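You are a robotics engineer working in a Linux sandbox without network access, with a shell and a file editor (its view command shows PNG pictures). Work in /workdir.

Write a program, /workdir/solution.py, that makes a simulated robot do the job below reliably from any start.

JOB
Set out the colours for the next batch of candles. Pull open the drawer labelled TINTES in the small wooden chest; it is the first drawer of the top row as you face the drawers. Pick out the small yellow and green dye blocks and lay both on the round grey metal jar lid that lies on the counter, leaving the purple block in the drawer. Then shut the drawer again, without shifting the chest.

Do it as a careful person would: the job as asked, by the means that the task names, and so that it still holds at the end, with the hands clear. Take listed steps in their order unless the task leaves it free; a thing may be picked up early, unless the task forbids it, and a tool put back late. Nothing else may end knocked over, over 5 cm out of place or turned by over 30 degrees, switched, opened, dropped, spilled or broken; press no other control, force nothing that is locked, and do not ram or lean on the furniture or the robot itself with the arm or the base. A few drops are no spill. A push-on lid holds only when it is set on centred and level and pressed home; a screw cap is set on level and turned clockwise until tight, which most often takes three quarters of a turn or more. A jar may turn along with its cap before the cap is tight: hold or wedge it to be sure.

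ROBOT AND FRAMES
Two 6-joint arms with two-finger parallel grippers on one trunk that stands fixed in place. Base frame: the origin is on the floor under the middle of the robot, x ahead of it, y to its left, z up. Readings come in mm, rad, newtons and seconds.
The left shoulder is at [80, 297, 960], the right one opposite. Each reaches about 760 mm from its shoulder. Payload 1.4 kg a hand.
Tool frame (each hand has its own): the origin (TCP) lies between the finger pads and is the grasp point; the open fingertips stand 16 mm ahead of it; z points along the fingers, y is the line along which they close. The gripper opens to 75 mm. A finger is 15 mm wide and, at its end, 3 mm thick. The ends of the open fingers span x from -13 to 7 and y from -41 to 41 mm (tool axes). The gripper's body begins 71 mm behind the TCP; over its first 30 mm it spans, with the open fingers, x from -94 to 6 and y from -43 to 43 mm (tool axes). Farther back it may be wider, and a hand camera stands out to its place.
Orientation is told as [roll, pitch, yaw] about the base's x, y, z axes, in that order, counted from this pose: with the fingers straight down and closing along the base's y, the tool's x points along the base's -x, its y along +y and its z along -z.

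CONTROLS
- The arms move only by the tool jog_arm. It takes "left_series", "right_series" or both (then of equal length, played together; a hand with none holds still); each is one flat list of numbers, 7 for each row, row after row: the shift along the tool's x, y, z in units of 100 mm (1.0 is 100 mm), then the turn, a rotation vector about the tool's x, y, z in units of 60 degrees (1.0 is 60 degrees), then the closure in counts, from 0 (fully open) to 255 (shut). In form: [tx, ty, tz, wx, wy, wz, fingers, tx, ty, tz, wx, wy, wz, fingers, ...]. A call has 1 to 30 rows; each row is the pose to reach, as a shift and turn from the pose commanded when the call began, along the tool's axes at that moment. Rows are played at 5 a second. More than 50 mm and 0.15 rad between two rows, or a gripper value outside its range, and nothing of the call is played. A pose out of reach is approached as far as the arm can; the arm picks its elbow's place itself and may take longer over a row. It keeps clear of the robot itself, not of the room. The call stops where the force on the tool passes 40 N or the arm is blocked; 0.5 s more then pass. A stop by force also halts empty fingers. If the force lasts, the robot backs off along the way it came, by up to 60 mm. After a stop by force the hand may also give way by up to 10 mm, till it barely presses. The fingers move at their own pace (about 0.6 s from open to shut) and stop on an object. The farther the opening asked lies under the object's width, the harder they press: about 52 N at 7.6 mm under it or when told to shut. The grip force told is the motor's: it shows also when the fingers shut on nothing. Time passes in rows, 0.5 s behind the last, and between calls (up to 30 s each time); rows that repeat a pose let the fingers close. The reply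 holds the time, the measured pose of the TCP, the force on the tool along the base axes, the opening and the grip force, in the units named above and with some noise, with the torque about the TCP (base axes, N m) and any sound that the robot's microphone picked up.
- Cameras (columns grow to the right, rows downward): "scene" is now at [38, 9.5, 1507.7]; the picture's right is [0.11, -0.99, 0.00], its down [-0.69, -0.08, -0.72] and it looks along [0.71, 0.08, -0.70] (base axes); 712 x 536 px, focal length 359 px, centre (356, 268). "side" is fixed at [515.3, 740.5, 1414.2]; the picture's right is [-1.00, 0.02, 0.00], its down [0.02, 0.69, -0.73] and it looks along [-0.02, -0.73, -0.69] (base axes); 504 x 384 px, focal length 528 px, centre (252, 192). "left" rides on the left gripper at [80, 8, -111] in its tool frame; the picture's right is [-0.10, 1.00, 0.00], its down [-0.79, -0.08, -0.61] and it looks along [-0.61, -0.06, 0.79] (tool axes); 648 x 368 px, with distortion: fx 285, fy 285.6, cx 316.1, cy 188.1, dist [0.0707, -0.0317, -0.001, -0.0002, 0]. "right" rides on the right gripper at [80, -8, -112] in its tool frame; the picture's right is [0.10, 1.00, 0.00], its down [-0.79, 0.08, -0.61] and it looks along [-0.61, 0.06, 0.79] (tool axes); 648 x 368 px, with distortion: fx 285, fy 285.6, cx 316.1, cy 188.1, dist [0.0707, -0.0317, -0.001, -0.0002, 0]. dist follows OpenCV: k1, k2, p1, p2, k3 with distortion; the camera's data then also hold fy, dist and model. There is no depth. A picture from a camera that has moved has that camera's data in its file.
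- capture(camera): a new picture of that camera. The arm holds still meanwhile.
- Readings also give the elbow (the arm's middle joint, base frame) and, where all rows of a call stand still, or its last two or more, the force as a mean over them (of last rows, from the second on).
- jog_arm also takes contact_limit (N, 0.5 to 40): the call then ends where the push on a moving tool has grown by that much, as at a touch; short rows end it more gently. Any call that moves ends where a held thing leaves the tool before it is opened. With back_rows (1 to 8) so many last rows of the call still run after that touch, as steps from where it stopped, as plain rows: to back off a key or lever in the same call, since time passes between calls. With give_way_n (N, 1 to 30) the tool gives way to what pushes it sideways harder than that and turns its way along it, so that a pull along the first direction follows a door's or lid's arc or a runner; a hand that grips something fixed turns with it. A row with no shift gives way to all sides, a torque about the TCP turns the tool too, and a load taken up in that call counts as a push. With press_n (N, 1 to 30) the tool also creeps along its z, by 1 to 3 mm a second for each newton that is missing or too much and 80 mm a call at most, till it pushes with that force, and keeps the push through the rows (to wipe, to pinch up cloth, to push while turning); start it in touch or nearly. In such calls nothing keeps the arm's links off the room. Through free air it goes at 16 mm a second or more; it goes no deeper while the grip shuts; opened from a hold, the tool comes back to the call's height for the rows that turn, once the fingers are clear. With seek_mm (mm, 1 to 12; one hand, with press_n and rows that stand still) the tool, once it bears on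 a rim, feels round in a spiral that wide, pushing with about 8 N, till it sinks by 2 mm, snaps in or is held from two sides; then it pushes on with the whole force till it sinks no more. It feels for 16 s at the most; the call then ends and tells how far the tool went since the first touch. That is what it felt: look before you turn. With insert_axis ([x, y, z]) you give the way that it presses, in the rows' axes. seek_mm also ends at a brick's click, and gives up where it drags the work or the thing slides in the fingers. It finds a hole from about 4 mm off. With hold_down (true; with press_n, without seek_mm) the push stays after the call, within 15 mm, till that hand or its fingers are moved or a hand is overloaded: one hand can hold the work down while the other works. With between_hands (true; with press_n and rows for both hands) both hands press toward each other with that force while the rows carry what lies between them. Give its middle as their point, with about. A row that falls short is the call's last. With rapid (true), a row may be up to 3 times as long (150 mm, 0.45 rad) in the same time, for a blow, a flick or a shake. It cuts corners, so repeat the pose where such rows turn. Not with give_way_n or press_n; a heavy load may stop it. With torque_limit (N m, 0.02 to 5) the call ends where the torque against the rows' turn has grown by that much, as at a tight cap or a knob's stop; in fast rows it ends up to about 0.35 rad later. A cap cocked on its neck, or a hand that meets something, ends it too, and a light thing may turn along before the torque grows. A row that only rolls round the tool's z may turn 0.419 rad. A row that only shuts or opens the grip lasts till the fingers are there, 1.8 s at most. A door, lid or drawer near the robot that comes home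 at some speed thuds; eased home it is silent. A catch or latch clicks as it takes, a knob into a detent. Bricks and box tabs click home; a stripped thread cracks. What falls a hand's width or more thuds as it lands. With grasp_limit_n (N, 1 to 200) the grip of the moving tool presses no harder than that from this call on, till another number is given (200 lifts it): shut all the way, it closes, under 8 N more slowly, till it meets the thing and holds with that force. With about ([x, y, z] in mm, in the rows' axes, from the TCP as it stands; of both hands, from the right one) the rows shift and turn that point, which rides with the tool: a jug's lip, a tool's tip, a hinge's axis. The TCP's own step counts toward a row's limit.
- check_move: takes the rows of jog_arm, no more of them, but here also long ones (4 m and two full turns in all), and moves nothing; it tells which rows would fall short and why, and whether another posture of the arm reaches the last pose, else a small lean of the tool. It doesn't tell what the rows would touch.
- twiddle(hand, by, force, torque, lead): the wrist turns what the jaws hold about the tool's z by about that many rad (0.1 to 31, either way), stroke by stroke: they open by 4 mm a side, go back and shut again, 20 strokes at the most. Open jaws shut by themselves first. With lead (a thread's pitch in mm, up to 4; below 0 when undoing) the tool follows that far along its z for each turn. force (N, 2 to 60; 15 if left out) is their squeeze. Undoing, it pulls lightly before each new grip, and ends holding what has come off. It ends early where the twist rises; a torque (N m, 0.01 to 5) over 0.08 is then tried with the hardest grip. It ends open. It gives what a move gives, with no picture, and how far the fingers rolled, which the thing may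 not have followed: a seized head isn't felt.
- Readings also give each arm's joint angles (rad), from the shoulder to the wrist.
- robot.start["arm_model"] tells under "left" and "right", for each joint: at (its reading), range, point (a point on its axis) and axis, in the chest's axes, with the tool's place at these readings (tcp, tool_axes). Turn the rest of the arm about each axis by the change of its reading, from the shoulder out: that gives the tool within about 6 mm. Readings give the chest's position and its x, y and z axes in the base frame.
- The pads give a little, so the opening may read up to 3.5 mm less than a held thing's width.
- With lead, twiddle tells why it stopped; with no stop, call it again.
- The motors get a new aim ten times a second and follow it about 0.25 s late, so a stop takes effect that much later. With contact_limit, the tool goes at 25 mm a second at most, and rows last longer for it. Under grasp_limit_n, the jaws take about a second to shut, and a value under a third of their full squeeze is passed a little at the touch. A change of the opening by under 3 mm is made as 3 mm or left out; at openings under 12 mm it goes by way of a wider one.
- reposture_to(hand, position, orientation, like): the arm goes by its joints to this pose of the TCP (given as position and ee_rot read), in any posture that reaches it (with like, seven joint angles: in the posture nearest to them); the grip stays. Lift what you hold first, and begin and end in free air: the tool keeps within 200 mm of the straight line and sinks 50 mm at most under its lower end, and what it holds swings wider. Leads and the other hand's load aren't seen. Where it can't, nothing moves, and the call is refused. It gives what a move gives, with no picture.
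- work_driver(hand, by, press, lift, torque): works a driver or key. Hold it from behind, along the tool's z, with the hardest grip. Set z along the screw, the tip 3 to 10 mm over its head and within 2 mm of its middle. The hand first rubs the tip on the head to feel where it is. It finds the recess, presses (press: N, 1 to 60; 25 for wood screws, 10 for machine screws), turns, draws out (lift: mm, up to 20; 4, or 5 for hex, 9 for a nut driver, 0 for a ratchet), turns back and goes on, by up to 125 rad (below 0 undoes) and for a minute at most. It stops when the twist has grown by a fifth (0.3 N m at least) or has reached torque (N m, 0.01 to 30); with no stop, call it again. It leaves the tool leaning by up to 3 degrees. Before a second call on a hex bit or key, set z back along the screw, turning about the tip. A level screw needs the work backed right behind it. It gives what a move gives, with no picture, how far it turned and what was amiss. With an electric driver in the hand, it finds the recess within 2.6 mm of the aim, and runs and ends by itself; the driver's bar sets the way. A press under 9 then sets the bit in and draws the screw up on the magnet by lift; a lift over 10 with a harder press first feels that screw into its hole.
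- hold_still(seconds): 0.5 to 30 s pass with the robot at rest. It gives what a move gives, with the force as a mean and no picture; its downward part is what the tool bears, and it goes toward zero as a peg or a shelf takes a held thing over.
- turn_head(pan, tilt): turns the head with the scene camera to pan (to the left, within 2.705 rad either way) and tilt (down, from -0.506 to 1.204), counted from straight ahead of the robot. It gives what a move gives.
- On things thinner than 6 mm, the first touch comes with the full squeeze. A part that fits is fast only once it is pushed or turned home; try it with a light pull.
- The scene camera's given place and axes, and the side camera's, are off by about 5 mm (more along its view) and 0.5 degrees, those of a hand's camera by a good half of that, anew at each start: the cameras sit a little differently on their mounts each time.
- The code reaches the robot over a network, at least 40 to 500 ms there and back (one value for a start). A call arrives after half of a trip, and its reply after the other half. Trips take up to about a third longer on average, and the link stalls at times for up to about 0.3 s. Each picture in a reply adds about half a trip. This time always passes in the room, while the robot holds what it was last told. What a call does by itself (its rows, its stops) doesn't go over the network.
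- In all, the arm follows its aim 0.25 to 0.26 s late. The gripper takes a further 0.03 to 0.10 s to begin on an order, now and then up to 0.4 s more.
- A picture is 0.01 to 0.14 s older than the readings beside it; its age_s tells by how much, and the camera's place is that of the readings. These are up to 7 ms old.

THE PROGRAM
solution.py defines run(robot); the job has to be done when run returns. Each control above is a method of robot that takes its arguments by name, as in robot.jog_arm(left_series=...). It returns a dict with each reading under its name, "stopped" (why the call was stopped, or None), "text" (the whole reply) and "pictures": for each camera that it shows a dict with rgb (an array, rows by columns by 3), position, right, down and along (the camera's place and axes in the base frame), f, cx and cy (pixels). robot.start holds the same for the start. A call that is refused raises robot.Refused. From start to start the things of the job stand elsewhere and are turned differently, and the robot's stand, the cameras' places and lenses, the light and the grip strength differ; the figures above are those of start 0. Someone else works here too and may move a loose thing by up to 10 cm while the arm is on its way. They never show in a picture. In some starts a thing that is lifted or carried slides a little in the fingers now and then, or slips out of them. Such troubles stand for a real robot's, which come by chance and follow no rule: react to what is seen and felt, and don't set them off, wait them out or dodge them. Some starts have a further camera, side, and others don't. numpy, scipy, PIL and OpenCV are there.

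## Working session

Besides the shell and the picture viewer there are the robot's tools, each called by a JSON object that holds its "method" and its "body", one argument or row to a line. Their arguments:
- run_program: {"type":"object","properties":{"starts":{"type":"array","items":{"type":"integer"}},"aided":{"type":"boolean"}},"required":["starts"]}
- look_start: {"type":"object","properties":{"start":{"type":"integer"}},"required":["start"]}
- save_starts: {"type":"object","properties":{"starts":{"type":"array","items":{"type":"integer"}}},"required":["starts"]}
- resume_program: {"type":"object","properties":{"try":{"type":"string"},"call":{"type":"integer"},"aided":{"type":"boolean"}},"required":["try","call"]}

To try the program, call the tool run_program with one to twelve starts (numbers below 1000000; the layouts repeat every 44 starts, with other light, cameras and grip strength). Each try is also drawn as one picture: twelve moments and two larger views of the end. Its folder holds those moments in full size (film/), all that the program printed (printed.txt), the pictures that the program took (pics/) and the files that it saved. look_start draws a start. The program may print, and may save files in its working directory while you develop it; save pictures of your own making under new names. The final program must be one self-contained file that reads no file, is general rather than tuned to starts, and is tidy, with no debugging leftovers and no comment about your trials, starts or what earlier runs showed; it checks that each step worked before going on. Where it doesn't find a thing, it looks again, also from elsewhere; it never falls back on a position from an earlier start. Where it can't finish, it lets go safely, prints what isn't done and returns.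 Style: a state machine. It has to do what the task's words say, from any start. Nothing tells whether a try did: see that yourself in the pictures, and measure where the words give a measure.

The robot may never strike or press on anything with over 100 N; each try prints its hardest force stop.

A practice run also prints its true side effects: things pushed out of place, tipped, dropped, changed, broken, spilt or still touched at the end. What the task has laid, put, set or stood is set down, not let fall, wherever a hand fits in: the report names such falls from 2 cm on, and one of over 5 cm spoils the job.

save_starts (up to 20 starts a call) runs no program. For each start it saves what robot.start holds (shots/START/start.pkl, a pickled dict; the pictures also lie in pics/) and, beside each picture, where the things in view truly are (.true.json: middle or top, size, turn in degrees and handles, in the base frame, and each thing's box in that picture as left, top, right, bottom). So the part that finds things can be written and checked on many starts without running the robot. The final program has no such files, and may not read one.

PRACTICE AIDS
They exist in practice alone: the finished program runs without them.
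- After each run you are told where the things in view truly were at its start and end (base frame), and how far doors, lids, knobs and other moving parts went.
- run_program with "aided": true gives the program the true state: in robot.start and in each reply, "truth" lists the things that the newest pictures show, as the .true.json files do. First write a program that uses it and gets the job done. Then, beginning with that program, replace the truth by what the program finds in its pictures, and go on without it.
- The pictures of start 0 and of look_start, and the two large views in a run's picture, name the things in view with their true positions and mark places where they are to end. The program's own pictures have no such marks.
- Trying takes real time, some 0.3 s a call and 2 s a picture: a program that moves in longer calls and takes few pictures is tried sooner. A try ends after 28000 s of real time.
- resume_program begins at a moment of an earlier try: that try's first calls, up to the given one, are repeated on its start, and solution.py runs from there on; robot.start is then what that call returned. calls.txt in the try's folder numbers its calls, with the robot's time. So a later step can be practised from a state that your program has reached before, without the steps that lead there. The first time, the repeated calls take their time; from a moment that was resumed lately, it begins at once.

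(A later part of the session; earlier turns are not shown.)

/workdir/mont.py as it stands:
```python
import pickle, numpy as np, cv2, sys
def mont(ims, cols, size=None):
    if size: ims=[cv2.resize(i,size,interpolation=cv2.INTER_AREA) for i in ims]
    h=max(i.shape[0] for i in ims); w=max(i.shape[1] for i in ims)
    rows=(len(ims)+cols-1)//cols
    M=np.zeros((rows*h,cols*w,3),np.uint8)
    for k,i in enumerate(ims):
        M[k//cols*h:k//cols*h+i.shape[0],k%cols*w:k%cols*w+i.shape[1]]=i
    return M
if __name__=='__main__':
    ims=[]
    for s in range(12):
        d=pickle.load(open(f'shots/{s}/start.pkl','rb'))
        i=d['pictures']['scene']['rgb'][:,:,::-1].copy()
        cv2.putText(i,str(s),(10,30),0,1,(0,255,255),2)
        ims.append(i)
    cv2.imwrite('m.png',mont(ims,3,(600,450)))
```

```bash
cd /workdir && cat src/f_room.py src/g_arm.py
```

```text
class Solid:
    """A box, or an upright cylinder, about the origin of its pose."""

    def __init__(self, pose, size, cylinder=False):
        self.pose, self.size, self.cylinder = pose, np.array(size, float), cylinder

    @classmethod
    def between(cls, low, high, frame=Pose(np.zeros(3), np.eye(3))):
        return cls(Pose(frame.outward(np.add(low, high) / 2), frame.R), np.subtract(high, low))

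    def corners(self):
        return self.pose.outward(CORNERS * self.size)

    def top(self):
        return self.pose.p[2] + self.size[2] / 2

    def foot(self):
        return self.pose.p - UP * self.size[2] / 2

    def distance(self, points):
        x, y, z = np.abs(np.float32(self.pose.R.T) @ np.float32(points - self.pose.p).reshape(-1, 3).T)
        if self.cylinder:
            x, y = np.hypot(x, y), 0 * y
        x, y, z = (v - float(s) / 2 for v, s in zip((x, y, z), self.size))
        outside = np.sqrt(x.clip(0) ** 2 + y.clip(0) ** 2 + z.clip(0) ** 2)
        return (outside + np.maximum(np.maximum(x, y), z).clip(None, 0)).reshape(np.shape(points)[:-1])


ROBOT_TABLE = Solid.between([-400, -600, 0], [163, 600, 846])
ROBOT_PARTS = [ROBOT_TABLE, Solid(Pose([0, 0, 1200], np.eye(3)), [110, 110, 900], True)]
ROBOT_PARTS += [Solid(Pose(base - 60 * UP, np.eye(3)), [130, 130, 220], True) for base in ARM_BASE.values()]


def clearance(points, radii, solids):
    """For each set of spheres, the least distance to any of the solids, counted up to 60 mm."""
    least = np.full(points.shape[:-2], 60.0)
    flat = points.reshape(-1, 3)
    if len(flat):
        low, high = flat.min(0) - 100, flat.max(0) + 100
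        for solid in solids:
            corners = solid.corners()
            if (corners.max(0) > low).all() and (corners.min(0) < high).all():
                least = np.minimum(least, (solid.distance(points) - radii).min(-1))
    return least


class Room:
    """What has been seen of the chest, its drawer, the lid, the blocks and the bare counter (base frame)."""

    def __init__(self):
        self.chest = self.lid = self.bare = None
        self.opening, self.opening_spread = 0.0, 1.0
        self.blocks = {}
        self.counter = level_grid([550, 0, COUNTER_Z], [340, 480], 4.0)

    def drawer(self):
        """The frame at the middle of the front end of the drawer's floor."""
        return self.chest @ Pose([-self.opening, DRAWER_Y, DRAWER_FLOOR], np.eye(3))

    def in_drawer(self, point):
        x, y, z = self.drawer().inward(point)
        return 0 < x < 140 and abs(y) < DRAWER_HALF and 0 < z < 20

    def on_lid(self, point):
        return np.linalg.norm((point - self.lid)[:2]) < LID_RADIUS - 9 and point[2] > self.lid[2]

    def slide_drawer(self, opening, spread):
        for block in self.blocks.values():
            if self.in_drawer(block.pose.p):
                block.pose = block.pose.shifted(self.chest.R[:, 0] * (self.opening - opening))
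        self.opening, self.opening_spread = opening, spread

    def solids(self, knob=True):
        """Everything fixed that a hand must keep clear of."""
        found = ROBOT_PARTS + [Solid.between([163, -900, 0], [1200, 900, COUNTER_Z])]
        if self.chest is not None:
            found += [Solid.between(low, high, self.chest)
                      for low, high, material, rides in zip(*chest_parts(self.opening))
                      if material == WOOD or material == BRASS and (knob or not rides)]
        if self.lid is not None:
            size = [2 * LID_RADIUS, 2 * LID_RADIUS, LID_HEIGHT]
            found.append(Solid(Pose(self.lid - UP * LID_HEIGHT / 2, np.eye(3)), size, True))
        return found

    def solids_over(self, foot):
        """The same, with whatever bears a block at `foot` sunk out of the fingertips' way."""
        return [Solid(solid.pose.shifted(-14 * UP), solid.size, solid.cylinder)
                if solid.distance(foot - UP) < 8 and abs(solid.top() - foot[2]) < 8 else solid
                for solid in self.solids()]

    def hidden(self, eye, points):
        """Which points the chest hides from the eye."""
        low, high, material, _ = chest_parts(self.opening)
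        origin, keep = self.chest.inward(eye), material != LABEL
        rays = self.chest.inward(points).reshape(-1, 3) - origin
        first = np.concatenate([cast(origin, unit(rays[i:i + 8000]), low[keep], high[keep])[0]
                                for i in range(0, len(rays), 8000)])
        return (first < np.linalg.norm(rays, axis=1) - 0.5).reshape(np.shape(points)[:-1])

    def shown_in(self, view):
        return lambda points: view.sees(view.project(points)) & ~self.hidden(view.pose.p, points)

    def bare_margin(self, points):
        """How far the plain counter runs on round the places under these points."""
        cells = (points[..., :2] - self.counter[0, 0, :2]) / (self.counter[1, 1] - self.counter[0, 0])[:2]
        return sample(self.bare, cells[..., ::-1])

    def see_chest(self, view):
        """Finds the chest in a picture of the scene camera, whose pose is then told by the chest's."""
        def best_match(guesses):
            return max((match_from_afar(view, guess, self.opening, self.opening_spread) for guess in guesses),
                       key=lambda match: match.count)

        match = None if self.chest is None else best_match([self.chest])
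        if match is None or match.share < 0.6:
            match = best_match(search_chest(view, self.opening))
        if match.share < 0.6 or match.count < 180:
            return False
        seen = view.pose @ match.pose.inverse()
        ray = seen.p - view.pose.p
        chest = Pose(seen.p + ray * (COUNTER_Z - seen.p[2]) / ray[2],
                     turn(UP * np.arctan2(seen.R[1, 0], seen.R[0, 0])))
        if self.chest is None or np.abs(self.chest.way_to(chest) * [1, 1, 1, 0, 0, 300]).max() > 12:
            self.chest, self.blocks = chest, {}
        view.pose = self.chest @ match.pose
        if self.opening_spread > 1:
            self.slide_drawer(max(match.opening, 0.0), 1.0)
        return True

    def see_lid(self, view, near=None, within=0):
        """Finds the lid near a place, or anywhere on the counter in a picture of the scene camera."""
        shown, anywhere = self.shown_in(view), near is None
        centre, half = (self.counter.mean((0, 1)), [300, 380]) if anywhere else (near, within)
        top, score = search_lid(view, np.r_[centre[:2], COUNTER_Z + LID_HEIGHT], half, shown)
        top, share = fit_lid(view, top, 1.0 if anywhere else 3.0, shown)
        if score < 0.36 or share < 0.45:
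            return False
        for block in self.blocks.values():
            if self.lid is not None and self.on_lid(block.pose.p):
                block.pose = block.pose.shifted(top - self.lid)
        self.lid = top
        if anywhere:
            bare = bare_counter(view, self.counter, top, shown)
            step = np.linalg.norm(self.counter[1, 0] - self.counter[0, 0])
            self.bare = cv2.distanceTransform(np.uint8(bare), cv2.DIST_L2, 5) * step
        return True

    def floors(self, near, within):
        """Grids on the surfaces where a block can lie, each with the points of it that count."""
        in_drawer = level_grid([55, 0, 0], [52, DRAWER_HALF], 1.5)
        on_lid, on_counter = level_grid(self.lid, 54, 1.5), level_grid(np.r_[near[:2], COUNTER_Z], within + 20, 2.0)
        found = [(self.drawer().outward(in_drawer), (in_drawer[..., 0] > 8) & (np.abs(in_drawer[..., 1]) < 39)),
                 (on_lid, np.linalg.norm(on_lid - self.lid, axis=-1) < LID_RADIUS),
                 (on_counter, np.linalg.norm((on_counter - self.lid)[..., :2], axis=-1) > LID_RADIUS + 3),
                 (self.chest.outward(level_grid([75, 0, CHEST_BOX[1][2]], [75, 165], 2.0)), True)]
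        found = [(grid, counts & (np.linalg.norm((grid - near)[..., :2], axis=-1) < within)) for grid, counts in found]
        return [(grid, counts) for grid, counts in found if counts.any()]

    def spot_block(self, view, colour, near, within, ruled_out=()):
        """The likeliest foot of this block near a place, and how clearly it shows."""
        found = []
        for grid, counts in self.floors(near, within):
            for place in ruled_out:
                counts = counts & (np.linalg.norm(grid - place, axis=-1) > 25)
            found.append(search_block(view, colour, grid, counts, self.shown_in(view)))
        return max(found, key=lambda item: item[1])

    def see_block(self, view, colour, foot):
        """Notes the block's pose if it lies near `foot` in full view."""
        shown = self.shown_in(view)
        pose, size, fill = fit_block(view, colour, foot, shown)
        if pose is None or fill < 0.5 or shown(Solid(pose, size).corners()[1::2]).mean() < 0.7:
            return False
        self.blocks[colour] = Solid(pose, size)
        return True


class Setback(Exception):
    """A step did not go as planned."""


class Link:
    """The robot, with the newest of each of its readings."""

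    def __init__(self, robot):
        self.robot, self.readings = robot, dict(robot.start)

    def call(self, control, **arguments):
        try:
            reply = getattr(self.robot, control)(**arguments)
        except self.robot.Refused as refusal:
            raise Setback(f"{control} was refused: {refusal}") from None
        self.readings.update(reply)
        return reply

    def picture(self, camera):
        return View(self.call("capture", camera=camera)["pictures"][camera])


def hand_spheres():
    """Spheres that cover the shut hand: x, y, z, radius, and the side to which each goes as the hand opens."""
    depth, back, thick = FINGER_PROFILE[::-1].T
    spheres = []
    for k, z in enumerate(np.r_[np.arange(16, -55, -2.5), -60, -66]):
        edge, outer = np.interp(z, depth, back), np.interp(z, depth, thick)
        section = [(FINGER_FRONT, outer), (edge, outer)] + [(edge / 2, outer)] * (k % 3 == 0)
        section += [(FINGER_FRONT, 0), (edge, 0)] * (k < 6 or k % 4 == 0)
        spheres += [(x, side * y, z, 0, side) for x, y in section for side in (-1, 1)]
    spheres += [(x, y, -85, 17, 0) for x in (-79, -56, -32, -9) for y in (-29, 0, 29)]
    spheres += [(-44, 0, z, radius, 0) for z, radius in ((-120, 36), (-166, 42), (-205, 45), (-240, 45))]
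    spheres += [(20, 0, -125, 12, 0), (45, 0, -125, 12, 0), (80, 0, -111, 28, 0)]
    return np.array(spheres, float)


HAND = hand_spheres()
FULL_GAP = 75.0
# How far each joint comes to rest short of its command, going up and going down.
JOINT_LAG = np.radians([0.17, 0.72, 0.66, 0.5, 0.36, 0.27]) * [[1], [-1]]
PARK = {"left": Pose([300, 380, 1000], FINGERS_DOWN), "right": Pose([290, -440, 1000], FINGERS_DOWN)}
SWIFT, STEADY, GENTLE = 30.0, 10.0, 4.0  # mm a row


def hand_points(tools, gap):
    opened = np.asarray(gap)[..., None, None] / 2 * HAND[:, 4:] * tools.R[..., None, :, 1]
    return tools.outward(HAND[:, :3]) + opened


def hand_clearance(tools, gap, solids, held=None):
    """The clearance of the hand at these poses, and of a block that it holds (given in the tool's frame)."""
    least = clearance(hand_points(tools, gap), HAND[:, 3], solids)
    return least if held is None else np.minimum(least, clearance(tools.outward(held.corners()), 0, solids))


class Arm:
    """One arm. Its readings are off, so a Kalman filter learns from each picture of the chest what has to be added
    to the six joint angles and to the base. Poses given to it and told by it are true ones."""

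    def __init__(self, link, room, side):
        self.link, self.room, self.side, self.base = link, room, side, ARM_BASE[side]
        self.command = self.read()
        self.mount = Mount(self.command.inverse() @ View(link.readings["pictures"][side]).pose)
        self.errors = np.zeros(9)
        self.cover = np.diag(np.r_[np.radians([1.5, 2, 2, 2, 2, 2]), 8, 8, 3] ** 2)
        self.last_seen = self.joints()
        self.lag = JOINT_LAG.copy()
        self.fingers, self.held, self.view, self.sure = 0, None, None, False

    def read(self):
        angles = self.link.readings[self.side + "_ee_rot"]
        return Pose(self.link.readings[self.side + "_position"],
                    Rotation.from_euler("xyz", angles).as_matrix() @ FINGERS_DOWN)

    def gap(self):
        return float(self.link.readings[self.side + "_finger_gap"])

    def joints(self):
        return joints_for(self.base, self.read())

    def pose_at(self, joints, errors=None):
        errors = self.errors if errors is None else errors
        return tool_at(self.base, joints + errors[..., :6]).shifted(errors[..., 6:])

    def pose(self):
        return self.pose_at(self.joints())

    def joints_to(self, tools):
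        return joints_for(self.base + self.errors[6:], tools) - self.errors[:6]

    def reaches(self, tools, margin=0.0):
        """Whether the joints can take the tool there, with the camera clear of the robot's own table."""
        joints = self.joints_to(tools)
        camera = (tool_at(self.base, joints) @ self.mount.nominal).p
        return (joint_margin(joints) >= margin) & ((camera[..., 0] > 192) | (camera[..., 2] > 875))

    def play(self, tools, **options):
        """Sends tool poses, as the robot reads them, as the rows of one call."""
        local = self.command.inverse() @ tools
        rows = np.c_[local.p / 100, turn_between(np.eye(3), local.R) / np.radians(60), [self.fingers] * len(local.p)]
        reply = self.link.call("jog_arm", **{self.side + "_series": rows.ravel().tolist()}, **options)
        self.command = tools[-1]
        short = [f"{key}: {reply[key]}" for key in reply if "out of reach" in key]
        if reply["stopped"] or short:
            self.command = self.read()
            raise Setback(f"the {self.side} arm stopped: {reply['stopped'] or short[0]}")

    def lead(self):
        return joints_for(self.base, self.command) - self.joints()

    def glide(self, corners, pace):
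        """Follows a line through these joint angles, eased in and out, each joint led by what friction holds back."""
        start = self.joints()
        corners = np.vstack([start, corners])
        line = along(corners, np.arange(len(corners)), np.linspace(0, len(corners) - 1, 6 * len(corners)))
        tools = tool_at(self.base, line)
        steps = np.linalg.norm(tools[:-1].way_to(tools[1:]).reshape(-1, 2, 3), axis=-1) * [1, 300]
        length = np.r_[0, np.cumsum(steps.max(1) + 1e-6)]
        share = np.linspace(0, 1, int(1.5 * length[-1] / pace) + 4)[1:]
        rows = along(line, length, length[-1] * share ** 2 * (3 - 2 * share))
        lead, leads = self.lead(), []
        for k, step in enumerate(np.diff(rows, axis=0, prepend=[start])):
            ahead = (np.sign(step) * (rows[k:] - rows[k] + step)).max(0)
            lead = np.where(ahead > np.radians(0.05), np.where(step > 0, *self.lag), lead)
            leads.append(lead)
        for part in np.array_split(rows + leads, -(-len(rows) // 24)):
            self.play(tool_at(self.base, part))

    def settle(self, goal, tolerance):
        """Corrects the joints that fell short or ran over; tells how far the tool stays from its goal."""
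        for corrections in range(4, -1, -1):
            now = self.joints()
            miss = np.linalg.norm(tool_at(self.base, now).p - tool_at(self.base, goal).p)
            if miss < tolerance and np.abs(goal - now).max() < np.radians(0.8) or not corrections:
                return miss
            up, down = self.lag
            lead, most = self.lead(), np.radians(0.6)
            aim = goal + np.where(goal > now, lead.clip(up, up + most), lead.clip(down - most, down))
            aim = np.where(np.abs(goal - now) > np.radians(0.04), aim, now + lead)
            self.play(tool_at(self.base, np.linspace(now + lead, aim, 3)[1:]))

    def follow(self, tools, pace, tolerance=None):
        """Glides through true poses; with a tolerance it comes to rest on the last and tells by how much it missed."""
        joints = self.joints_to(tools).reshape(-1, 6)
        if joint_margin(joints).min() < -0.02 and joints[:, 2].min() < 0.1:
            raise Setback(f"the {self.side} arm cannot reach so far")
        self.glide(joints, pace)
        return self.settle(joints[-1], tolerance) if tolerance else 0.0

    def grip(self, gap, force=200):
        self.fingers = int(round(255 * np.clip(1 - gap / FULL_GAP, 0, 1)))
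        self.play(self.command.shifted(np.zeros((6 if gap == 0 else 3, 3))), grasp_limit_n=force)

    def look(self):
        """Takes a picture with the hand's camera and learns from the chest in it; the view gets its true pose."""
        view = self.link.picture(self.side)
        joints = joints_for(self.base, view.pose @ self.mount.nominal.inverse())
        if self.held is None:
            self.mount.learn(view, self.gap())
        mask_own_hand(view, self.mount.pose, self.gap())
        self.view = view
        moved, self.last_seen = np.abs(joints - self.last_seen), joints
        drift = 0.012 * moved + np.minimum(moved, np.radians(0.4)) * [0.7, 0.15, 0.15, 0.2, 0.4, 0.4]
        self.cover += np.diag(np.r_[drift + 1e-4, np.full(3, 0.1 + 0.7 * moved.max())] ** 2)
        self.sure = self.learn(view, joints)
        view.pose = self.pose_at(joints) @ self.mount.pose
        return view

    def learn(self, view, joints):
        """The filter's update; tells whether the chest showed where it should."""
        room = self.room

        def camera(errors):
            return room.chest.inverse() @ self.pose_at(joints, errors) @ self.mount.pose

        steps = np.diag([1e-4] * 6 + [0.01] * 3)
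        slopes, cover = np.zeros((7, 10)), np.zeros((10, 10))
        slopes[:6, :9] = camera(self.errors).way_to(camera(self.errors + steps)).T / steps.diagonal()
        slopes[6, 9], cover[:9, :9], cover[9, 9] = 1, self.cover, room.opening_spread ** 2
        for doubt in (1.5, 4.0):
            spread = doubt ** 2 * (slopes @ cover @ slopes.T + np.diag([0.4] * 3 + [0.002] * 3 + [0.1]) ** 2)
            match = Match(view, camera(self.errors), room.opening, spread)
            if match.share > 0.7:
                break
        if match.share < 0.6 or match.count < 25:
            if match.count > 100 * match.share and match.share < 0.45:
                raise Setback("the chest is not where it was seen")
            return False
        told, change = match.told / 3, np.zeros(10)
        cover = np.linalg.inv(np.linalg.inv(cover) + slopes.T @ told @ slopes)
        for _ in range(3):
            left = np.r_[camera(self.errors + change[:9]).way_to(match.pose), match.opening - room.opening - change[9]]
            change = cover @ slopes.T @ (told @ (left + slopes @ change) + match.pull / 3)
        self.errors, self.cover = self.errors + change[:9], cover[:9, :9]
        room.slide_drawer(room.opening + change[9], np.hypot(np.sqrt(cover[9, 9]), 0.3))
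        return True
```

```bash
cd /workdir && cat src/h_plan.py src/z_debug.py
```

```text
CLEAR = 24.0  # mm round the hand on its way from one place to another
WAY_STEP = 5.0
KNOB_GAP, LET_GO = 40.0, 9.0
HAND_OVER = 3.0  # the cost of laying a block on the counter for the other arm
Plan = namedtuple("Plan", "cost arm way gap")


def strain(arm, tools):
    """The cost of postures near the arm's full length or a joint's end; infinite beyond them."""
    joints = arm.joints_to(tools)
    cost = 8 * np.maximum(0.55 - joints[..., 2], 0) + 10 * np.maximum(0.15 - joint_margin(joints), 0)
    return np.where(arm.reaches(tools, 0.02), cost, np.inf)


def way_out(arm, tool, gap, solids, held=None):
    """The clearest line of poses from a tight place out into free air, or None."""
    steps = np.arange(0, 181, WAY_STEP)
    slant, upright, lean, side = combinations(np.radians([0, 15, 30, 45, 60, 90]), [0, 15, 35], [0, 0.003], [0, 1])
    back = unit(np.array([arm.base - tool.p, np.cross(UP, tool.R[:, 1])]) * [1, 1, 0])[side.astype(int)]
    later = np.maximum(steps - upright[:, None], 0)[..., None]
    onward = np.cos(slant)[:, None] * UP + np.sin(slant)[:, None] * back
    ways = tool.nudged(np.concatenate([steps[:, None] * UP + later * (onward - UP)[:, None],
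                                       later * (lean[:, None] * np.cross(UP, back))[:, None]], -1))
    room = hand_clearance(ways, gap, solids, held)
    beyond = np.cumsum((room >= CLEAR) & (steps >= 50), 1)
    used = beyond - ((room >= CLEAR) & (steps >= 50)) == 0
    cost = np.where(used, np.exp(-room / 3) + 0.02, 0).sum(1) + 0.3 * slant + 50 * lean + 5 * (beyond[:, -1] == 0)
    joints = arm.joints_to(ways)
    cost += np.where(used, np.where(arm.reaches(ways), 2 * np.maximum(0.5 - joints[..., 2], 0), np.inf), 0).max(1)
    cost[np.where(used, room, 60).min(1) < min(room[0, 0], 3) - 1.5] = np.inf
    best = cost.argmin()
    return ways[best][used[best]] if np.isfinite(cost[best]) else None


def first_with_way(options, solids):
    """Of (cost, arm, tool, gap), the cheapest to which a way leads."""
    for cost, arm, tool, gap in sorted(options, key=lambda option: option[0])[:12]:
        way = way_out(arm, tool, gap, solids) if np.isfinite(cost) else None
        if way is not None:
            return Plan(cost, arm, way, gap)
    return None


def route(arm, goal, solids):
    """Joint angles that lead to the goal: straight if that is clear, else by way of raised poses."""
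    def raised(tool, height):
        tools = tool.shifted(height * UP + np.arange(0, 201, 10)[:, None] * unit((arm.base - tool.p) * [1, 1, 0]))
        joints = arm.joints_to(tools)
        return joints[np.minimum(joint_margin(joints), 0).argmax()].clip(JOINT_LOW, JOINT_HIGH)

    start, options = arm.pose(), []
    for first, last in combinations([0, 40, 90, 160], [0, 40, 90, 160]).T:
        corners = np.array([arm.joints(), raised(start, first), raised(goal, last), arm.joints_to(goal)])
        tools = arm.pose_at(along(corners, range(4), np.r_[0:1:6j, 1:2:30j, 2:3:6j]))
        room = hand_clearance(tools, arm.gap(), solids, arm.held)
        gone = np.r_[0, np.cumsum(np.linalg.norm(np.diff(tools.p, axis=0), axis=1))]
        wanted = np.minimum(np.minimum(room[0] + 0.15 * gone, room[-1] + 0.15 * (gone[-1] - gone)), CLEAR + 10)
        options.append((gone[-1] + 40 * (wanted - room).max() + 100 * np.maximum(-room.min(), 0), corners[1:]))
    return min(options, key=lambda option: option[0])[1]


def plan_view(arms, room, targets):
    """An arm and a pose from which its camera sees as many of the points as it can, and some of the chest."""
    bearing, height, reach = combinations(np.radians(range(0, 360, 30)), np.radians([42, 55, 68, 82]), [190, 230, 290])
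    eyes = targets.mean(0) + reach[:, None] * np.c_[np.cos(height) * np.cos(bearing),
                                                    np.cos(height) * np.sin(bearing), np.sin(height)]
    marks = room.chest.outward([(x, y, z) for x, z in ((-4, 60), (-4, 137), (0, 162), (100, 162))
                                for y in (-60, 50, 165)] + [(-4 - room.opening, DRAWER_Y + y, 150) for y in (-48, 48)])
    points = np.vstack([targets[::1 + len(targets) // 60], marks])
    open_to_eye = np.array([~room.hidden(eye, points - 0.01 * (points - eye)) for eye in eyes])
    yaw, pitch, roll = combinations(range(-120, 121, 20), range(-45, 31, 15), range(-45, 46, 15))
    options = []
    for arm in arms:
        cameras = Pose(eyes, (hand_axes(yaw, pitch, roll) @ arm.mount.pose.R)[:, None])
        tools = cameras @ arm.mount.pose.inverse()
        cost = strain(arm, tools) + 0.004 * reach + 0.01 * np.abs(roll)[:, None] - 0.8 * np.sin(height)
        i, j = np.nonzero(np.isfinite(cost))
        if not len(i):
            continue
        uv = arm.view.project((points - eyes[j, None]) @ cameras.R[i, j], Pose(np.zeros(3), np.eye(3)))
        seen = arm.view.sees(uv) & (np.abs(uv / arm.view.centre - 1) < 0.9).all(-1) & open_to_eye[j]
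        cost = cost[i, j] + 10 * (1 - seen[:, :-len(marks)].mean(1)) - 0.35 * seen[:, -len(marks):].sum(1).clip(0, 7)
        cost += 0.3 * np.abs(arm.joints_to(tools[i, j]) - arm.joints()).max(-1)
        best = np.argsort(cost)[:1500]
        tools, cost = tools[i[best], j[best]], cost[best]
        cost += np.maximum(CLEAR + 6 - hand_clearance(tools, arm.gap(), room.solids()), 0)
        options.append((cost.min(), arm, tools[cost.argmin()]))
    if not options:
        raise Setback("no hand's camera can be brought to look there")
    return min(options, key=lambda option: option[0])[1:]


def plan_knob(arms, room, opening):
    """How to take the knob so that the same hold can slide the drawer to this opening."""
    yaw, pitch, shallow = combinations([-8, 0, 8], range(-70, -24, 5), [0, 1])
    axes = room.chest.R @ hand_axes(yaw, pitch)
    on_pad = [-1, 0, 9] + shallow[:, None] * [-2.5, 0, 2]
    tools = Pose(room.chest.outward(KNOB - [room.opening, 0, 0]) - (axes @ on_pad[..., None])[..., 0], axes)
    stroke = np.linspace(0, room.opening - opening, 4)[:, None, None] * room.chest.R[:, 0]
    cost = 6 * np.exp(-hand_clearance(tools, KNOB_GAP, room.solids(knob=False)[1:]) / 2)
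    cost += 0.2 * np.abs(yaw) + ((pitch + 45) / 15) ** 2 + shallow
    options = [(total, arm, tools[k], KNOB_GAP) for arm in arms
               for k, total in enumerate(cost + strain(arm, tools.shifted(stroke)).max(0))]
    return first_with_way(options, room.solids())


def lowest_tip(axes, gap):
    return hand_points(Pose(np.zeros(3), axes), gap)[..., :40, 2].min(-1)


def laid_poses(room, spots, axes, held):
    """Tool poses that bring the held block down on these spots, and the costs of the hand's surroundings there."""
    gap = np.abs(held.pose.R[1]) @ held.size + LET_GO
    low = np.minimum(lowest_tip(axes, gap), (axes[:, 2] @ held.corners().T).min(-1))
    tools = Pose(spots - np.c_[(axes @ held.pose.p)[:, :2], low - 1.0], axes)
    cost = 6 * np.exp(-hand_clearance(tools, gap, room.solids_over(spots.reshape(-1, 3).mean(0))) / 5)
    cost += 12 * np.exp(-hand_clearance(tools, gap, room.blocks.values(), held) / 3)
    camera = tools.outward(HAND[-1:, :3])[..., 0, :]
    unknown = np.clip(1 - room.bare_margin(camera) / 30, 0, 1)
    return tools, cost + 3 * unknown * np.clip((COUNTER_Z + 100 - camera[..., 2]) / 30, 0, 1), gap


def tilt_cost(normals, axes):
    """For a block's flat side (tool frame, rows) and tool axes (columns): the cost of how it leans when laid."""
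    tilt = np.degrees(np.arccos(np.abs(normals @ axes[:, 2].T).clip(0, 1)))
    return np.minimum((tilt / 20) ** 2, 5 + tilt / 20)


def placings(arm, room, spot, held):
    """The tool axes with which the arm can lay the held block on the spot, and their costs."""
    yaw, pitch, roll = combinations(range(-120, 121, 10), range(-60, 21, 5), [-10, 0, 10])
    axes = hand_axes(yaw, pitch, roll)
    cost = strain(arm, Pose(spot - axes @ [2, 0, TIP_Z], axes)) + (pitch / 45) ** 2 + (roll / 15) ** 2
    axes, cost = axes[np.isfinite(cost)], cost[np.isfinite(cost)]
    return axes, cost + laid_poses(room, spot, axes, held)[1]


def lid_placings(arm, room):
    """The same for a spot on the lid, before a block is in the hand."""
    empty = copy(room)
    empty.blocks = {}
    return placings(arm, empty, room.lid, Solid(Pose([1, 0, 11], np.eye(3)), FLAT))


def plan_laying(arm, room, spots):
    """How to lay the held block on one of the spots, which lie close together."""
    held, empty = arm.held, copy(room)
    empty.blocks = {}
    axes, cost = placings(arm, empty, spots.mean(0), held)
    tilt = tilt_cost(held.pose.R[None, :, held.size.argmin()], axes)[0]
    best = np.argsort(cost + tilt)[:40]
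    if not len(best):
        return None
    tools, cost, gap = laid_poses(room, spots[:, None], axes[best], held)
    cost += strain(arm, tools) + tilt[best] + 1 - tools.R[..., 2, 2] ** 2
    options = [(cost[k], arm, tools[k], gap) for k in np.ndindex(cost.shape)]
    return first_with_way(options, room.solids_over(spots.mean(0)) + list(room.blocks.values()))


def lid_spots(room):
    return room.lid + 15 * circle(12)


def hand_over_spots(arms, room):
    """Places on the bare counter, best first, that both arms reach and from which the chest is in sight."""
    spots = room.counter[::3, ::3].reshape(-1, 3)
    cost = 0.1 * np.maximum(60 - room.bare_margin(spots), 0) + np.where(room.bare_margin(spots) < 30, np.inf, 0)
    cost += 0.004 * np.linalg.norm(spots - room.drawer().p, axis=1)
    cost += 0.05 * np.maximum(120 - np.min([solid.distance(spots + 100 * UP) for solid in room.solids()[4:]
                                            if solid.top() > COUNTER_Z], 0), 0)
    for arm in arms:
        out = spots - arm.base
        axes = hand_axes(np.degrees(np.arctan2(out[:, 1], out[:, 0])), np.array([[-15], [-25], [-35]]))
        cost += (strain(arm, Pose(spots - axes @ [2, 0, TIP_Z], axes)) + [[0], [0.5], [1.5]]).min(0)
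    return spots[np.argsort(cost)[:min(np.isfinite(cost).sum(), 5)]]


def held_as(block, tool):
    """The block in the tool's frame once the pads have centred it and set it upright between them."""
    pose = tool.inverse() @ block.pose
    side = pose.R[:, np.abs(pose.R[1]).argmax()]
    return Solid(Pose(pose.p * [1, 0, 1], turn(np.cross(side, [0, np.sign(side[1]), 0])) @ pose.R), block.size)


def plan_pick(arms, room, colour):
    """The arm and the grasp that take this block with the most room and best bring it on to the lid."""
    block, options = room.blocks[colour], []
    foot = block.foot()
    others = [other for other in room.blocks.values() if other is not block]
    solids = room.solids_over(foot) + others
    pad = np.array([(x, 0, z) for x in np.arange(-14, 7, 1.5) for z in np.arange(4, 16.1, 1.5)
                    if x >= np.interp(z, *FINGER_PROFILE[::-1, :2].T)])

    def grasps(axes, spare, shift):
        gap = np.abs(axes[..., 1] @ block.pose.R) @ (block.size - 1) + 1 + 2 * spare
        low, on_pad = lowest_tip(axes, gap), pad @ axes.swapaxes(-1, -2)
        depth = block.size[2] - 0.5 + low[..., None] - on_pad[..., 2]
        weight = depth.clip(1e-6, 1)[..., None]
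        middle = (on_pad * weight).sum(-2) / weight.sum(-2)
        tools = Pose(foot + shift + np.concatenate([-middle[..., :2], 0.5 - low[..., None]], -1), axes)
        cost = 6 * np.exp(-hand_clearance(tools, gap, solids) / 2.5) + 0.02 * (shift ** 2).sum(-1)
        cost += 12 * np.exp(-(spare - np.abs((shift * axes[..., 1]).sum(-1))) / 2)
        hold = depth.max(-1) - BLOCK_WIDTH / 2 * np.abs(axes[..., 2, 1])
        return tools, gap, cost + 0.25 * np.maximum(6 - hold, 0) ** 2

    quarter, askew, pitch, roll = combinations(range(0, 360, 90), range(-25, 26, 5), range(-55, 21, 5), range(-12, 13, 4))
    every = block.pose.R @ hand_axes(quarter + askew, pitch, roll)
    onward = {arm: lid_placings(arm, room) for arm in arms}
    by_other = HAND_OVER + min(cost.min(initial=np.inf) for _, cost in onward.values())
    for arm in arms:
        keep = np.isfinite(strain(arm, Pose(foot - every @ [2, 0, TIP_Z], every)))
        axes, own = every[keep], (askew[keep] / 20) ** 2
        normals = block.pose.R[:, block.size.argmin()] @ axes
        places, costs = onward[arm]
        own += (tilt_cost(normals, places) + costs).min(1, initial=by_other)
        tools, _, cost = grasps(axes, 4.0, np.zeros(3))
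        best = np.argsort(cost + own + strain(arm, tools))[:50]
        if not len(best):
            continue
        spare, x, y = combinations([2.5, 3.5, 5, 7], [-3, -1.5, 0, 1.5, 3], [-3, -1.5, 0, 1.5, 3])
        tools, gap, cost = grasps(axes[best, None], spare, np.c_[x, y, 0 * x])
        cost += own[best, None] + strain(arm, tools)
        options += [(cost[k, i], arm, tools[k, i], gap[k, i]) for k, i in enumerate(cost.argmin(1))]
    return first_with_way(options, solids + [block])


# ---- development only ----
import pickle, traceback, time as _time
np.set_printoptions(precision=1, suppress=True, linewidth=220)
_LOG, _EV, _SUM = [], [], []
def _say(*a): _EV.append(' '.join(str(x) for x in a))
def _ang(T):
    y, r, p = Rotation.from_matrix(T.R @ FINGERS_DOWN).as_euler('ZXY', degrees=True); return '(%.0f %.0f %.0f)' % (y, p, r)
def _wrap(cls, name, after=None, before=None):
    f = getattr(cls, name)
    def g(self, *a, **k):
        b = before(self, *a, **k) if before else None
        r = f(self, *a, **k)
        if after: after(self, r, b, *a, **k)
        return r
    setattr(cls, name, g)
_N = [0]; _M = []
def _call(self, r, b, control, **k):
    _N[0] += 1
    if control == 'jog_arm':
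        side = 'left' if 'left_series' in k else 'right'
        _say('      call', _N[0], 't', r['t'], side[0], len(k[side + '_series']) // 7, 'rows F', np.array(r[side + '_force']), 'gap', r[side + '_finger_gap'], r['stopped'] or '', [(x, r[x]) for x in r if 'sound' in x or 'hear' in x] or '')
_wrap(Link, 'call', _call)
_wrap(Match, '__init__', lambda self, r, b, *a, **k: _M.append(self))
def _keep(view, name, room, extra=None):
    _LOG.append(dict(n=_N[0], name=name, rgb=view.rgb.astype(np.uint8), free=view.free > 0.5, pose=(view.pose.p, view.pose.R), f=view.f, centre=view.centre, dist=view.dist,
                     chest=room.chest and (room.chest.p, room.chest.R), opening=room.opening, lid=room.lid,
                     blocks={c: (b.pose.p, b.pose.R, b.size) for c, b in room.blocks.items()}, extra=extra))
def _look(self, v, b):
    m = _M[-1]; d = b.way_to(self.pose())
    _say('   look', _N[0], self.side[0], self.room.chest.inward(self.pose().p), _ang(self.pose()), 'n', m.count, '%.2f' % m.share, 'corr', d[:3], '%.1f deg' % np.degrees(np.linalg.norm(d[3:])), 'op %.1f' % self.room.opening, '' if self.sure else 'UNSURE')
    _keep(v, self.side, self.room, dict(uv=m.line.uv, found=m.found, sign=m.line.sign, joints=self.joints(), errors=self.errors.copy(), told=m.told, cam=(m.pose.p, m.pose.R), mount=(self.mount.pose.p, self.mount.pose.R), gap=self.gap(), count=m.count, share=m.share))
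_wrap(Arm, 'look', _look, lambda self: self.pose())
_wrap(Arm, 'follow', lambda self, r, b, tools, pace, tolerance=None: _say('    follow', 'miss', self.pose().p - tools.p.reshape(-1, 3)[-1], 'calls', _N[0] - b), lambda self, *a: _N[0])
_wrap(Arm, 'grip', lambda self, r, b, *a: _say('    grip', a, '->', self.gap()))
def _chest(self, r, b, v):
    m = max(_M[b:], key=lambda m: m.count); _say('   scene', r, m.count, '%.2f' % m.share, self.chest and self.chest.outward(KNOB), 'op %.1f' % m.opening); _keep(v, 'scene', self, dict(uv=m.line.uv, found=m.found, sign=m.line.sign))
_wrap(Room, 'see_chest', _chest, lambda self, v: len(_M))
def _fn(name, fmt):
    f = globals()[name]
    def g(*a, **k):
        r = f(*a, **k); _say(fmt(r, *a)); return r
    globals()[name] = g
_fn('search_lid', lambda r, *a: '     search_lid %s %.2f' % r)
_fn('fit_lid', lambda r, *a: '     fit_lid %s %.2f' % r)
_fn('fit_block', lambda r, v, c, *a: '     fit_block %s %s yaw %.0f h %d fill %.2f' % (c, r[0].p, np.degrees(np.arctan2(r[0].R[1, 0], r[0].R[0, 0])), r[1][2], r[2]) if r[0] else '     fit_block none')
for _n in ('plan_knob', 'plan_pick', 'plan_laying'):
    _fn(_n, lambda p, *a, _n=_n: '  %s %s' % (_n, p and '%s c%.1f %s %s g%.0f n%d' % (p.arm.side, p.cost, p.way[0].p, _ang(p.way[0]), p.gap, len(p.way.p))))
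_wrap(Room, 'spot_block', lambda self, r, b, v, c, *a: _say('     spot', c, r[0], '%.2f' % r[1]))
def _state(name):
    def before(self):
        _say('==', name, self.colour, 'call', _N[0], 't', self.link.readings['t']); _SUM.append(''.join(w[0] for w in name.split('_')).upper())
    _wrap(Job, name, None, before)
for _s in State:
    if _s is not State.END: _state(_s.name.lower())
_print = print
def print(*a): _say('!!', *a); _print(*a)
_run = run
def run(robot):
    t = _time.process_time()
    try: _run(robot)
    except Exception: print(traceback.format_exc()[-900:])
    finally:
        open('events.txt', 'w').write('\n'.join(_EV) + '\n'); pickle.dump(_LOG, open('views.pkl', 'wb'))
        _print(' '.join(_SUM), '| calls', _N[0], 'pics', len(_LOG), 'cpu %.0f' % (_time.process_time() - t))
```

```bash
cd /workdir && cat src/i_job.py dev.py
```

```text
WANTED = ("green", "yellow")
OPEN, SHUT = 97.0, 1.0  # the drawer's travel ends at 100 mm
HEAD_POSES = [(0.0, 0.95), (0.3, 0.85), (-0.3, 0.85)]
KNOB_FORCE, BLOCK_FORCE = 15, 15
MOST_SETBACKS, MOST_STEPS = 14, 90


class State(Enum):
    FIND_THINGS = auto()
    OPEN_DRAWER = auto()
    FIND_BLOCK = auto()
    PICK_BLOCK = auto()
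    LAY_BLOCK = auto()
    SHUT_DRAWER = auto()
    CHECK_JOB = auto()
    RECOVER = auto()
    GIVE_UP = auto()
    END = auto()


class Job:
    """The state machine: each state is the method of its name, which checks its work and returns the next state."""

    def __init__(self, robot):
        self.link, self.room = Link(robot), Room()
        self.arms = [Arm(self.link, self.room, side) for side in ARM_BASE]
        self.arm, self.colour = self.arms[0], WANTED[0]
        self.laid, self.lost_at, self.doubted = set(), {}, False

    def run(self):
        state, setbacks, steps = State.FIND_THINGS, 0, 0
        while state is not State.END:
            steps += 1
            if setbacks > MOST_SETBACKS or steps > MOST_STEPS:
                state = State.GIVE_UP
            try:
                state = getattr(self, state.name.lower())()
            except Setback as setback:
                print(f"{state.name}: {setback}")
                state, setbacks = State.RECOVER, setbacks + 1

    def next_state(self):
        if self.arm.held is not None:
            return State.LAY_BLOCK
        missing = [colour for colour in WANTED if colour not in self.laid]
        if not missing:
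            return State.SHUT_DRAWER if self.room.opening > SHUT else State.CHECK_JOB
        self.colour = missing[0]
        block = self.room.blocks.get(self.colour)
        outside = block is not None and not self.room.in_drawer(block.pose.p)
        return State.FIND_BLOCK if outside or self.room.opening > OPEN - 6 else State.OPEN_DRAWER

    # States

    def find_things(self):
        self.park()
        self.look_from_head()
        for arm in self.arms:
            if arm.view is None:
                try:
                    arm.look()
                except Setback:
                    continue
        return self.next_state()

    def open_drawer(self):
        self.slide_drawer(OPEN)
        return self.next_state()

    def find_block(self):
        room, colour = self.room, self.colour
        for view, near, within in self.views_of(colour):
            foot, score = room.spot_block(view, colour, near, within)
            found = score > 0.35 and room.see_block(view, colour, foot)
            if score > 0.35 and not found:
                view = self.survey(level_grid(foot + UP * BLOCK_HEIGHT, 12, 6))
                found = room.see_block(view, colour, room.spot_block(view, colour, foot, 30)[0])
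            if found:
                break
        else:
            room.blocks.pop(colour, None)
            raise Setback(f"the {colour} block is nowhere to be seen")
        block = room.blocks[colour]
        if room.on_lid(block.pose.p):
            self.laid.add(colour)
            return self.next_state()
        for other in ("green", "yellow", "purple"):
            if other != colour:
                foot, score = room.spot_block(view, other, block.pose.p, 70)
                if score > 0.5 and not room.see_block(view, other, foot) and other not in room.blocks:
                    room.blocks[other] = Solid(Pose(foot + UP * BLOCK_HEIGHT / 2, np.eye(3)), FLAT)
        return State.PICK_BLOCK

    def pick_block(self):
        room, colour = self.room, self.colour
        plan, planned = plan_pick(self.arms, room, colour), room.blocks[colour].pose
        if plan is None:
            raise Setback(f"no hand can reach the {colour} block")

        def track(view):
            block = room.blocks[colour]
            if not room.see_block(view, colour, block.foot()) and room.shown_in(view)(block.corners()[1::2]).all():
                if room.spot_block(view, colour, block.pose.p, 12)[1] < 0.25:
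                    return None
            return room.blocks[colour].pose.p - planned.p

        arm = plan.arm
        if not self.approach(plan, track):
            return State.FIND_BLOCK
        arm.grip(0, BLOCK_FORCE)
        if not 5 < arm.gap() < 21:
            arm.grip(plan.gap)
            self.back_out()
            print(f"the fingers missed the {colour} block")
            return State.FIND_BLOCK
        arm.held = held_as(room.blocks.pop(colour), arm.pose())
        self.back_out()
        self.check_hold()
        return State.LAY_BLOCK

    def lay_block(self):
        room, arm = self.room, self.arm
        plan, planned = plan_laying(arm, room, lid_spots(room)), room.lid
        by_other = min(lid_placings(other, room)[1].min(initial=np.inf) for other in self.arms)

        def track(view):
            self.check_hold()
            if room.see_lid(view, room.lid, 20) or room.shown_in(view)(room.lid + LID_RADIUS * circle(12)).mean() < 0.7:
                return room.lid - planned
            if not room.see_lid(view, room.lid, 130):
                self.look_from_head()
            return None

        if plan is None or plan.cost > by_other + HAND_OVER + 2.5:
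            return self.next_state() if self.lay_on_counter() else State.LAY_BLOCK
        if self.approach(plan, track):
            self.let_go(plan.gap, room.lid[2])
        return self.next_state()

    def shut_drawer(self):
        self.slide_drawer(0.0)
        return self.next_state()

    def check_job(self):
        room = self.room
        self.park()
        view = self.look_from_head()
        unseen = {colour for colour in WANTED if room.spot_block(view, colour, room.lid, LID_RADIUS - 5)[1] < 0.3}
        if unseen and not self.doubted:
            self.laid, self.doubted = self.laid - unseen, True
            return self.next_state()
        if room.opening > SHUT + 2:
            return State.SHUT_DRAWER
        print("Done: the yellow and the green block lie on the lid, and the drawer is shut.")
        return State.END

    def recover(self):
        arm, room = self.arm, self.room
        if arm.held is not None and arm.gap() < 5:
            arm.held, self.lost_at[self.colour] = None, arm.pose().p
        if arm.held is None and arm.fingers == 255:
            arm.grip(max(arm.gap(), BLOCK_WIDTH) + LET_GO)
        if room.chest is not None:
            self.back_out()
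            room.opening_spread = 15.0
        return State.FIND_THINGS

    def give_up(self):
        steps = [self.recover, lambda: self.arm.held is not None and self.lay_on_counter(),
                 lambda: self.arm.held is None and self.room.opening > SHUT + 2 and self.slide_drawer(0.0),
                 self.recover, self.park]
        for step in steps:
            try:
                step()
            except Setback as setback:
                print(f"GIVE_UP: {setback}")
        left = [f"the {colour} block is not on the lid" for colour in WANTED if colour not in self.laid]
        left += ["the drawer is not shut"] * int(self.room.opening > SHUT + 2)
        print("Not done:", "; ".join(left) or "the last check")
        return State.END

    # Looking

    def look_from_head(self):
        """Finds the chest and the lid with the scene camera, turning the head until both are seen."""
        missing = "chest"
        for pan, tilt in HEAD_POSES:
            self.link.call("turn_head", pan=pan, tilt=tilt)
            view = self.link.picture("scene")
            if self.room.see_chest(view):
                missing = "lid"
                if self.room.see_lid(view):
                    return view
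        raise Setback(f"the scene camera does not find the {missing}")

    def survey(self, points):
        arm, tool = plan_view([self.arm] if self.arm.held else self.arms, self.room, points.reshape(-1, 3))
        self.travel(arm, tool)
        return arm.look()

    def views_of(self, colour):
        """Views in which the block may show, the likeliest first, each with where to search it."""
        room = self.room
        if colour in room.blocks:
            block = room.blocks[colour]
            if self.arm.view is not None and room.on_lid(block.pose.p):
                view = self.arm.look()
                room.see_lid(view, room.lid, 20)
                yield view, block.pose.p, 25
            yield self.survey(level_grid(block.foot() + UP * BLOCK_HEIGHT, 20, 8)), block.pose.p, 70
        if colour not in self.lost_at or room.in_drawer(np.r_[self.lost_at[colour][:2], room.drawer().p[2] + 1]):
            yield from self.views_of_drawer()
        self.park()
        view, near, tried = self.look_from_head(), self.lost_at.get(colour, room.lid), []
        for within in (150, 420, 420):
            foot, score = room.spot_block(view, colour, near, within, tried)
            if score > 0.2:
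                tried.append(foot)
                yield self.survey(level_grid(foot + UP * BLOCK_HEIGHT, 20, 8)), foot, 70
        yield from self.views_of_drawer()
        for place in (near, room.lid, room.chest.outward([-50, DRAWER_Y, 0]), room.chest.outward([75, 215, 0])):
            yield self.survey(level_grid(np.r_[place[:2], COUNTER_Z + BLOCK_HEIGHT], 60, 20)), place, 160

    def views_of_drawer(self):
        room = self.room
        unseen = room.drawer().outward(level_grid([52, 0, BLOCK_HEIGHT], [36, 32], 8).reshape(-1, 3))
        for _ in range(3):
            if len(unseen) > 3 and room.opening > 50:
                view = self.survey(unseen)
                yield view, room.drawer().outward([52, 0, 0]), 70
                unseen = unseen[~room.shown_in(view)(unseen)]

    # Moving

    def travel(self, arm, goal):
        """Takes one arm through free air, after the other has made room."""
        other = self.arms[arm is self.arms[0]]
        if goal is not PARK[arm.side]:
            self.park([other])
        self.arm = arm if other.held is None else other
        in_the_way = Solid(other.pose().shifted([20, 0, 110]), [230, 130, 260])
        arm.glide(route(arm, goal, self.room.solids() + [in_the_way]), SWIFT)

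    def park(self, arms=None):
        for arm in arms or sorted(self.arms, key=lambda arm: arm is not self.arm):
            if np.linalg.norm(arm.pose().p - PARK[arm.side].p) > 30:
                self.travel(arm, PARK[arm.side])

    def approach(self, plan, track):
        """Goes in along the plan's way by stages, looking and correcting at each. `track` tells from a view how far
        the goal has moved, or None. Tells whether the hand got there; if not, it is back in free air."""
        arm, way, shift = plan.arm, plan.way, np.zeros(3)
        self.travel(arm, way[-1])
        if arm.held is None:
            arm.grip(plan.gap)
        here = len(way.p) - 1
        for stop, tolerance in [(here, 5.0)] + [(8, 2.0)] * (here > 12) + [(3, 1.0), (0, 1.5)]:
            if stop < here:
                arm.follow(way[stop:here][::-1].shifted(shift), STEADY if stop else GENTLE, tolerance / 2)
            here = stop
            for corrections in range(3 if stop else 1, -1, -1):
                shift = track(arm.look())
                if shift is None or np.linalg.norm(shift) > 14 or not arm.reaches(way.shifted(shift), -0.05).all():
                    self.back_out()
                    return False
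                miss = np.linalg.norm(way.p[stop] + shift - arm.pose().p)
                if miss < tolerance or not corrections:
                    break
                arm.follow(way[stop].shifted(shift), GENTLE, tolerance / 2)
        if miss > 4 and arm.held is None:
            self.back_out()
            return False
        return True

    def back_out(self):
        """Brings the hand out into free air, unless it is there already."""
        arm, room = self.arm, self.room
        solids = room.solids() + list(room.blocks.values())
        if hand_clearance(arm.pose(), arm.gap(), solids, arm.held) < CLEAR - 4:
            way = way_out(arm, arm.pose(), arm.gap(), solids, arm.held)
            if way is None:
                arm.glide(arm.joints() + np.radians([0, -8, 0, 0, 0, 0]), STEADY)
            else:
                arm.follow(way[1:], STEADY)

    def slide_drawer(self, opening):
        """Takes the knob, slides the drawer to this opening by stages that are checked in pictures, and lets go."""
        room, inward = self.room, self.room.chest.R[:, 0]
        plan, planned = plan_knob(self.arms, room, opening), room.opening
        if plan is None:
            raise Setback("no hand can reach the knob")
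        arm = plan.arm
        if not self.approach(plan, lambda view: inward * (planned - room.opening)):
            return
        arm.grip(0, KNOB_FORCE)
        if not 11 < arm.gap() < 21:
            raise Setback("the fingers missed the knob")
        on_rail = plan.way[0].shifted(inward * (planned - room.opening))
        goal, tolerance = (opening, 1.5) if opening else (-0.4, SHUT)
        for _ in range(7):
            left = goal - room.opening
            if abs(left) < tolerance:
                break
            step = left if abs(left) < 14 else np.sign(left) * min(abs(left) - 8, 48)
            before = arm.pose().p
            on_rail = on_rail.shifted(inward * ((before - on_rail.p) @ inward))
            arm.follow(on_rail.shifted(-np.linspace(0, step, 6)[1:, None] * inward),
                       STEADY if abs(step) > 14 else GENTLE / 2, None if abs(step) > 14 else 0.7)
            room.slide_drawer(room.opening + (before - arm.pose().p) @ inward, 2.0)
            arm.look()
            if arm.gap() < 11 or not arm.sure:
                raise Setback("the drawer did not follow the hand")
        arm.grip(KNOB_GAP)
        self.back_out()
        arm.look()

    def check_hold(self):
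        if self.arm.gap() < 5:
            raise Setback(f"the {self.colour} block has slipped out of the fingers")

    def lay_on_counter(self):
        """Lays the held block where either arm can take it; tells whether it got there."""
        def track(_):
            self.check_hold()
            return np.zeros(3)

        for spot in hand_over_spots(self.arms, self.room):
            plan = plan_laying(self.arm, self.room, spot[None])
            if plan is not None:
                if not self.approach(plan, track):
                    return False
                self.let_go(plan.gap, COUNTER_Z)
                return True
        raise Setback(f"there is no place for the {self.colour} block")

    def let_go(self, gap, level):
        arm = self.arm
        pose = arm.pose() @ arm.held.pose
        arm.grip(gap)
        arm.held, self.laid = None, set()
        self.lost_at[self.colour] = pose.p
        self.room.blocks[self.colour] = Solid(Pose(np.r_[pose.p[:2], level + BLOCK_HEIGHT / 2],
                                                   turn(UP * np.arctan2(pose.R[1, 0], pose.R[0, 0]))), FLAT)
        self.back_out()


def run(robot):
    Job(robot).run()
import glob,pickle,time
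for _f in sorted(glob.glob('/workdir/src/[a-y]_*.py')): exec(compile(open(_f).read(),_f,'exec'))
from vis import caps
from mont import mont
np.set_printoptions(precision=2,suppress=True,linewidth=200)
def tool(st,h): return Pose(st[h+'_position'],Rotation.from_euler('xyz',st[h+'_ee_rot']).as_matrix()@FINGERS_DOWN)
def truth(run):
    T={}
    for tag,r in pickle.load(open(run+'/log.pkl','rb')):
        for t in r.get('truth',[]): T.setdefault(t['name'],t)
    return T
def true_chest(run):
    k=np.array(truth(run)['dye drawer']['handles'][0]); return Pose(k-KNOB,np.eye(3))
def draw(view,m=None,sc=1,txt=''):
    im=(255*(view.rgb[:,:,::-1]/255)**0.7).astype(np.uint8).copy()
    im=(im*(0.6+0.4*view.free[...,None])).astype(np.uint8)
    im=cv2.resize(im,None,fx=sc,fy=sc,interpolation=cv2.INTER_CUBIC)
    if m is not None:
        for u,ok,s in zip(m.line.uv,m.found,m.line.sign):
            if abs(u).max()<2000: cv2.circle(im,tuple(((u+.5)*sc-.5).round().astype(int).tolist()),1,((0,255,0) if s else (255,200,0)) if ok else (0,0,255),-1)
    cv2.putText(im,txt,(5,im.shape[0]-8),0,0.5,(0,255,255),1)
    return im
def shower(v,ch,op):
    lo,hi,_,_=chest_parts(op); o=ch.inward(v.pose.p)
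    def shown(P):
        Q=ch.inward(P).reshape(-1,3)-o
        return v.sees(v.project(P))&(cast(o,unit(Q),lo,hi)[0]>np.linalg.norm(Q,axis=1)-0.5).reshape(P.shape[:-1])
    return shown
def views(run):
    out={}
    for d in pickle.load(open(run+'/views.pkl','rb')):
        v=View.__new__(View); v.rgb=d['rgb'].astype(np.float32); v.free=d['free'].astype(np.float32); v.pose=Pose(*d['pose']); v.f,v.centre,v.dist=d['f'],d['centre'],d['dist']; v.d=d
        out[d['n']]=v
    return out
def room_of(v):
    r=Room(); d=v.d; r.chest=d['chest'] and Pose(*d['chest']); r.opening=d['opening']; r.lid=d['lid']; r.blocks={c:Solid(Pose(p,R),s) for c,(p,R,s) in d['blocks'].items()}; return r
def overlay(v,sc=1,txt='',lid=True):
    im=draw(v,None,sc,txt or str(v.d['n'])); e=v.d['extra']; r=room_of(v)
    P=lambda u: tuple(((np.clip(u,-3000,3000)+.5)*sc-.5).round().astype(int).tolist())
    for u,ok,s in zip(e['uv'],e['found'],e['sign']):
        cv2.circle(im,P(u),1,((0,255,0) if s else (255,200,0)) if ok else (0,0,255),-1)
    if lid and r.lid is not None:
        for u in v.project(r.lid+LID_RADIUS*circle(40)): cv2.circle(im,P(u),1,(255,0,255),-1)
    for b in r.blocks.values():
        for u in v.project(b.corners()[1::2]): cv2.circle(im,P(u),1,(255,255,255),-1)
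    return im
def plot(series,w=700,h=220,txt=''):
    im=np.full((h,w,3),255,np.uint8); allv=np.concatenate(series); lo,hi=allv.min(),allv.max()+1e-9
    Y=lambda v:(h-10-(v-lo)/(hi-lo)*(h-20))
    for g in np.arange(np.ceil(lo),hi,1.0): cv2.line(im,(0,int(Y(g))),(w,int(Y(g))),(220,220,220),1)
    for s,c in zip(series,((0,0,255),(255,0,0),(0,160,0))):
        p=np.c_[10+np.arange(len(s))*(w-20)/(len(s)-1),Y(s)].astype(np.int32); cv2.polylines(im,[p],False,c,1,cv2.LINE_AA)
        for u in p: cv2.circle(im,tuple(u.tolist()),2,c,-1)
    cv2.putText(im,txt,(5,12),0,0.45,(0,0,0),1); return im
```

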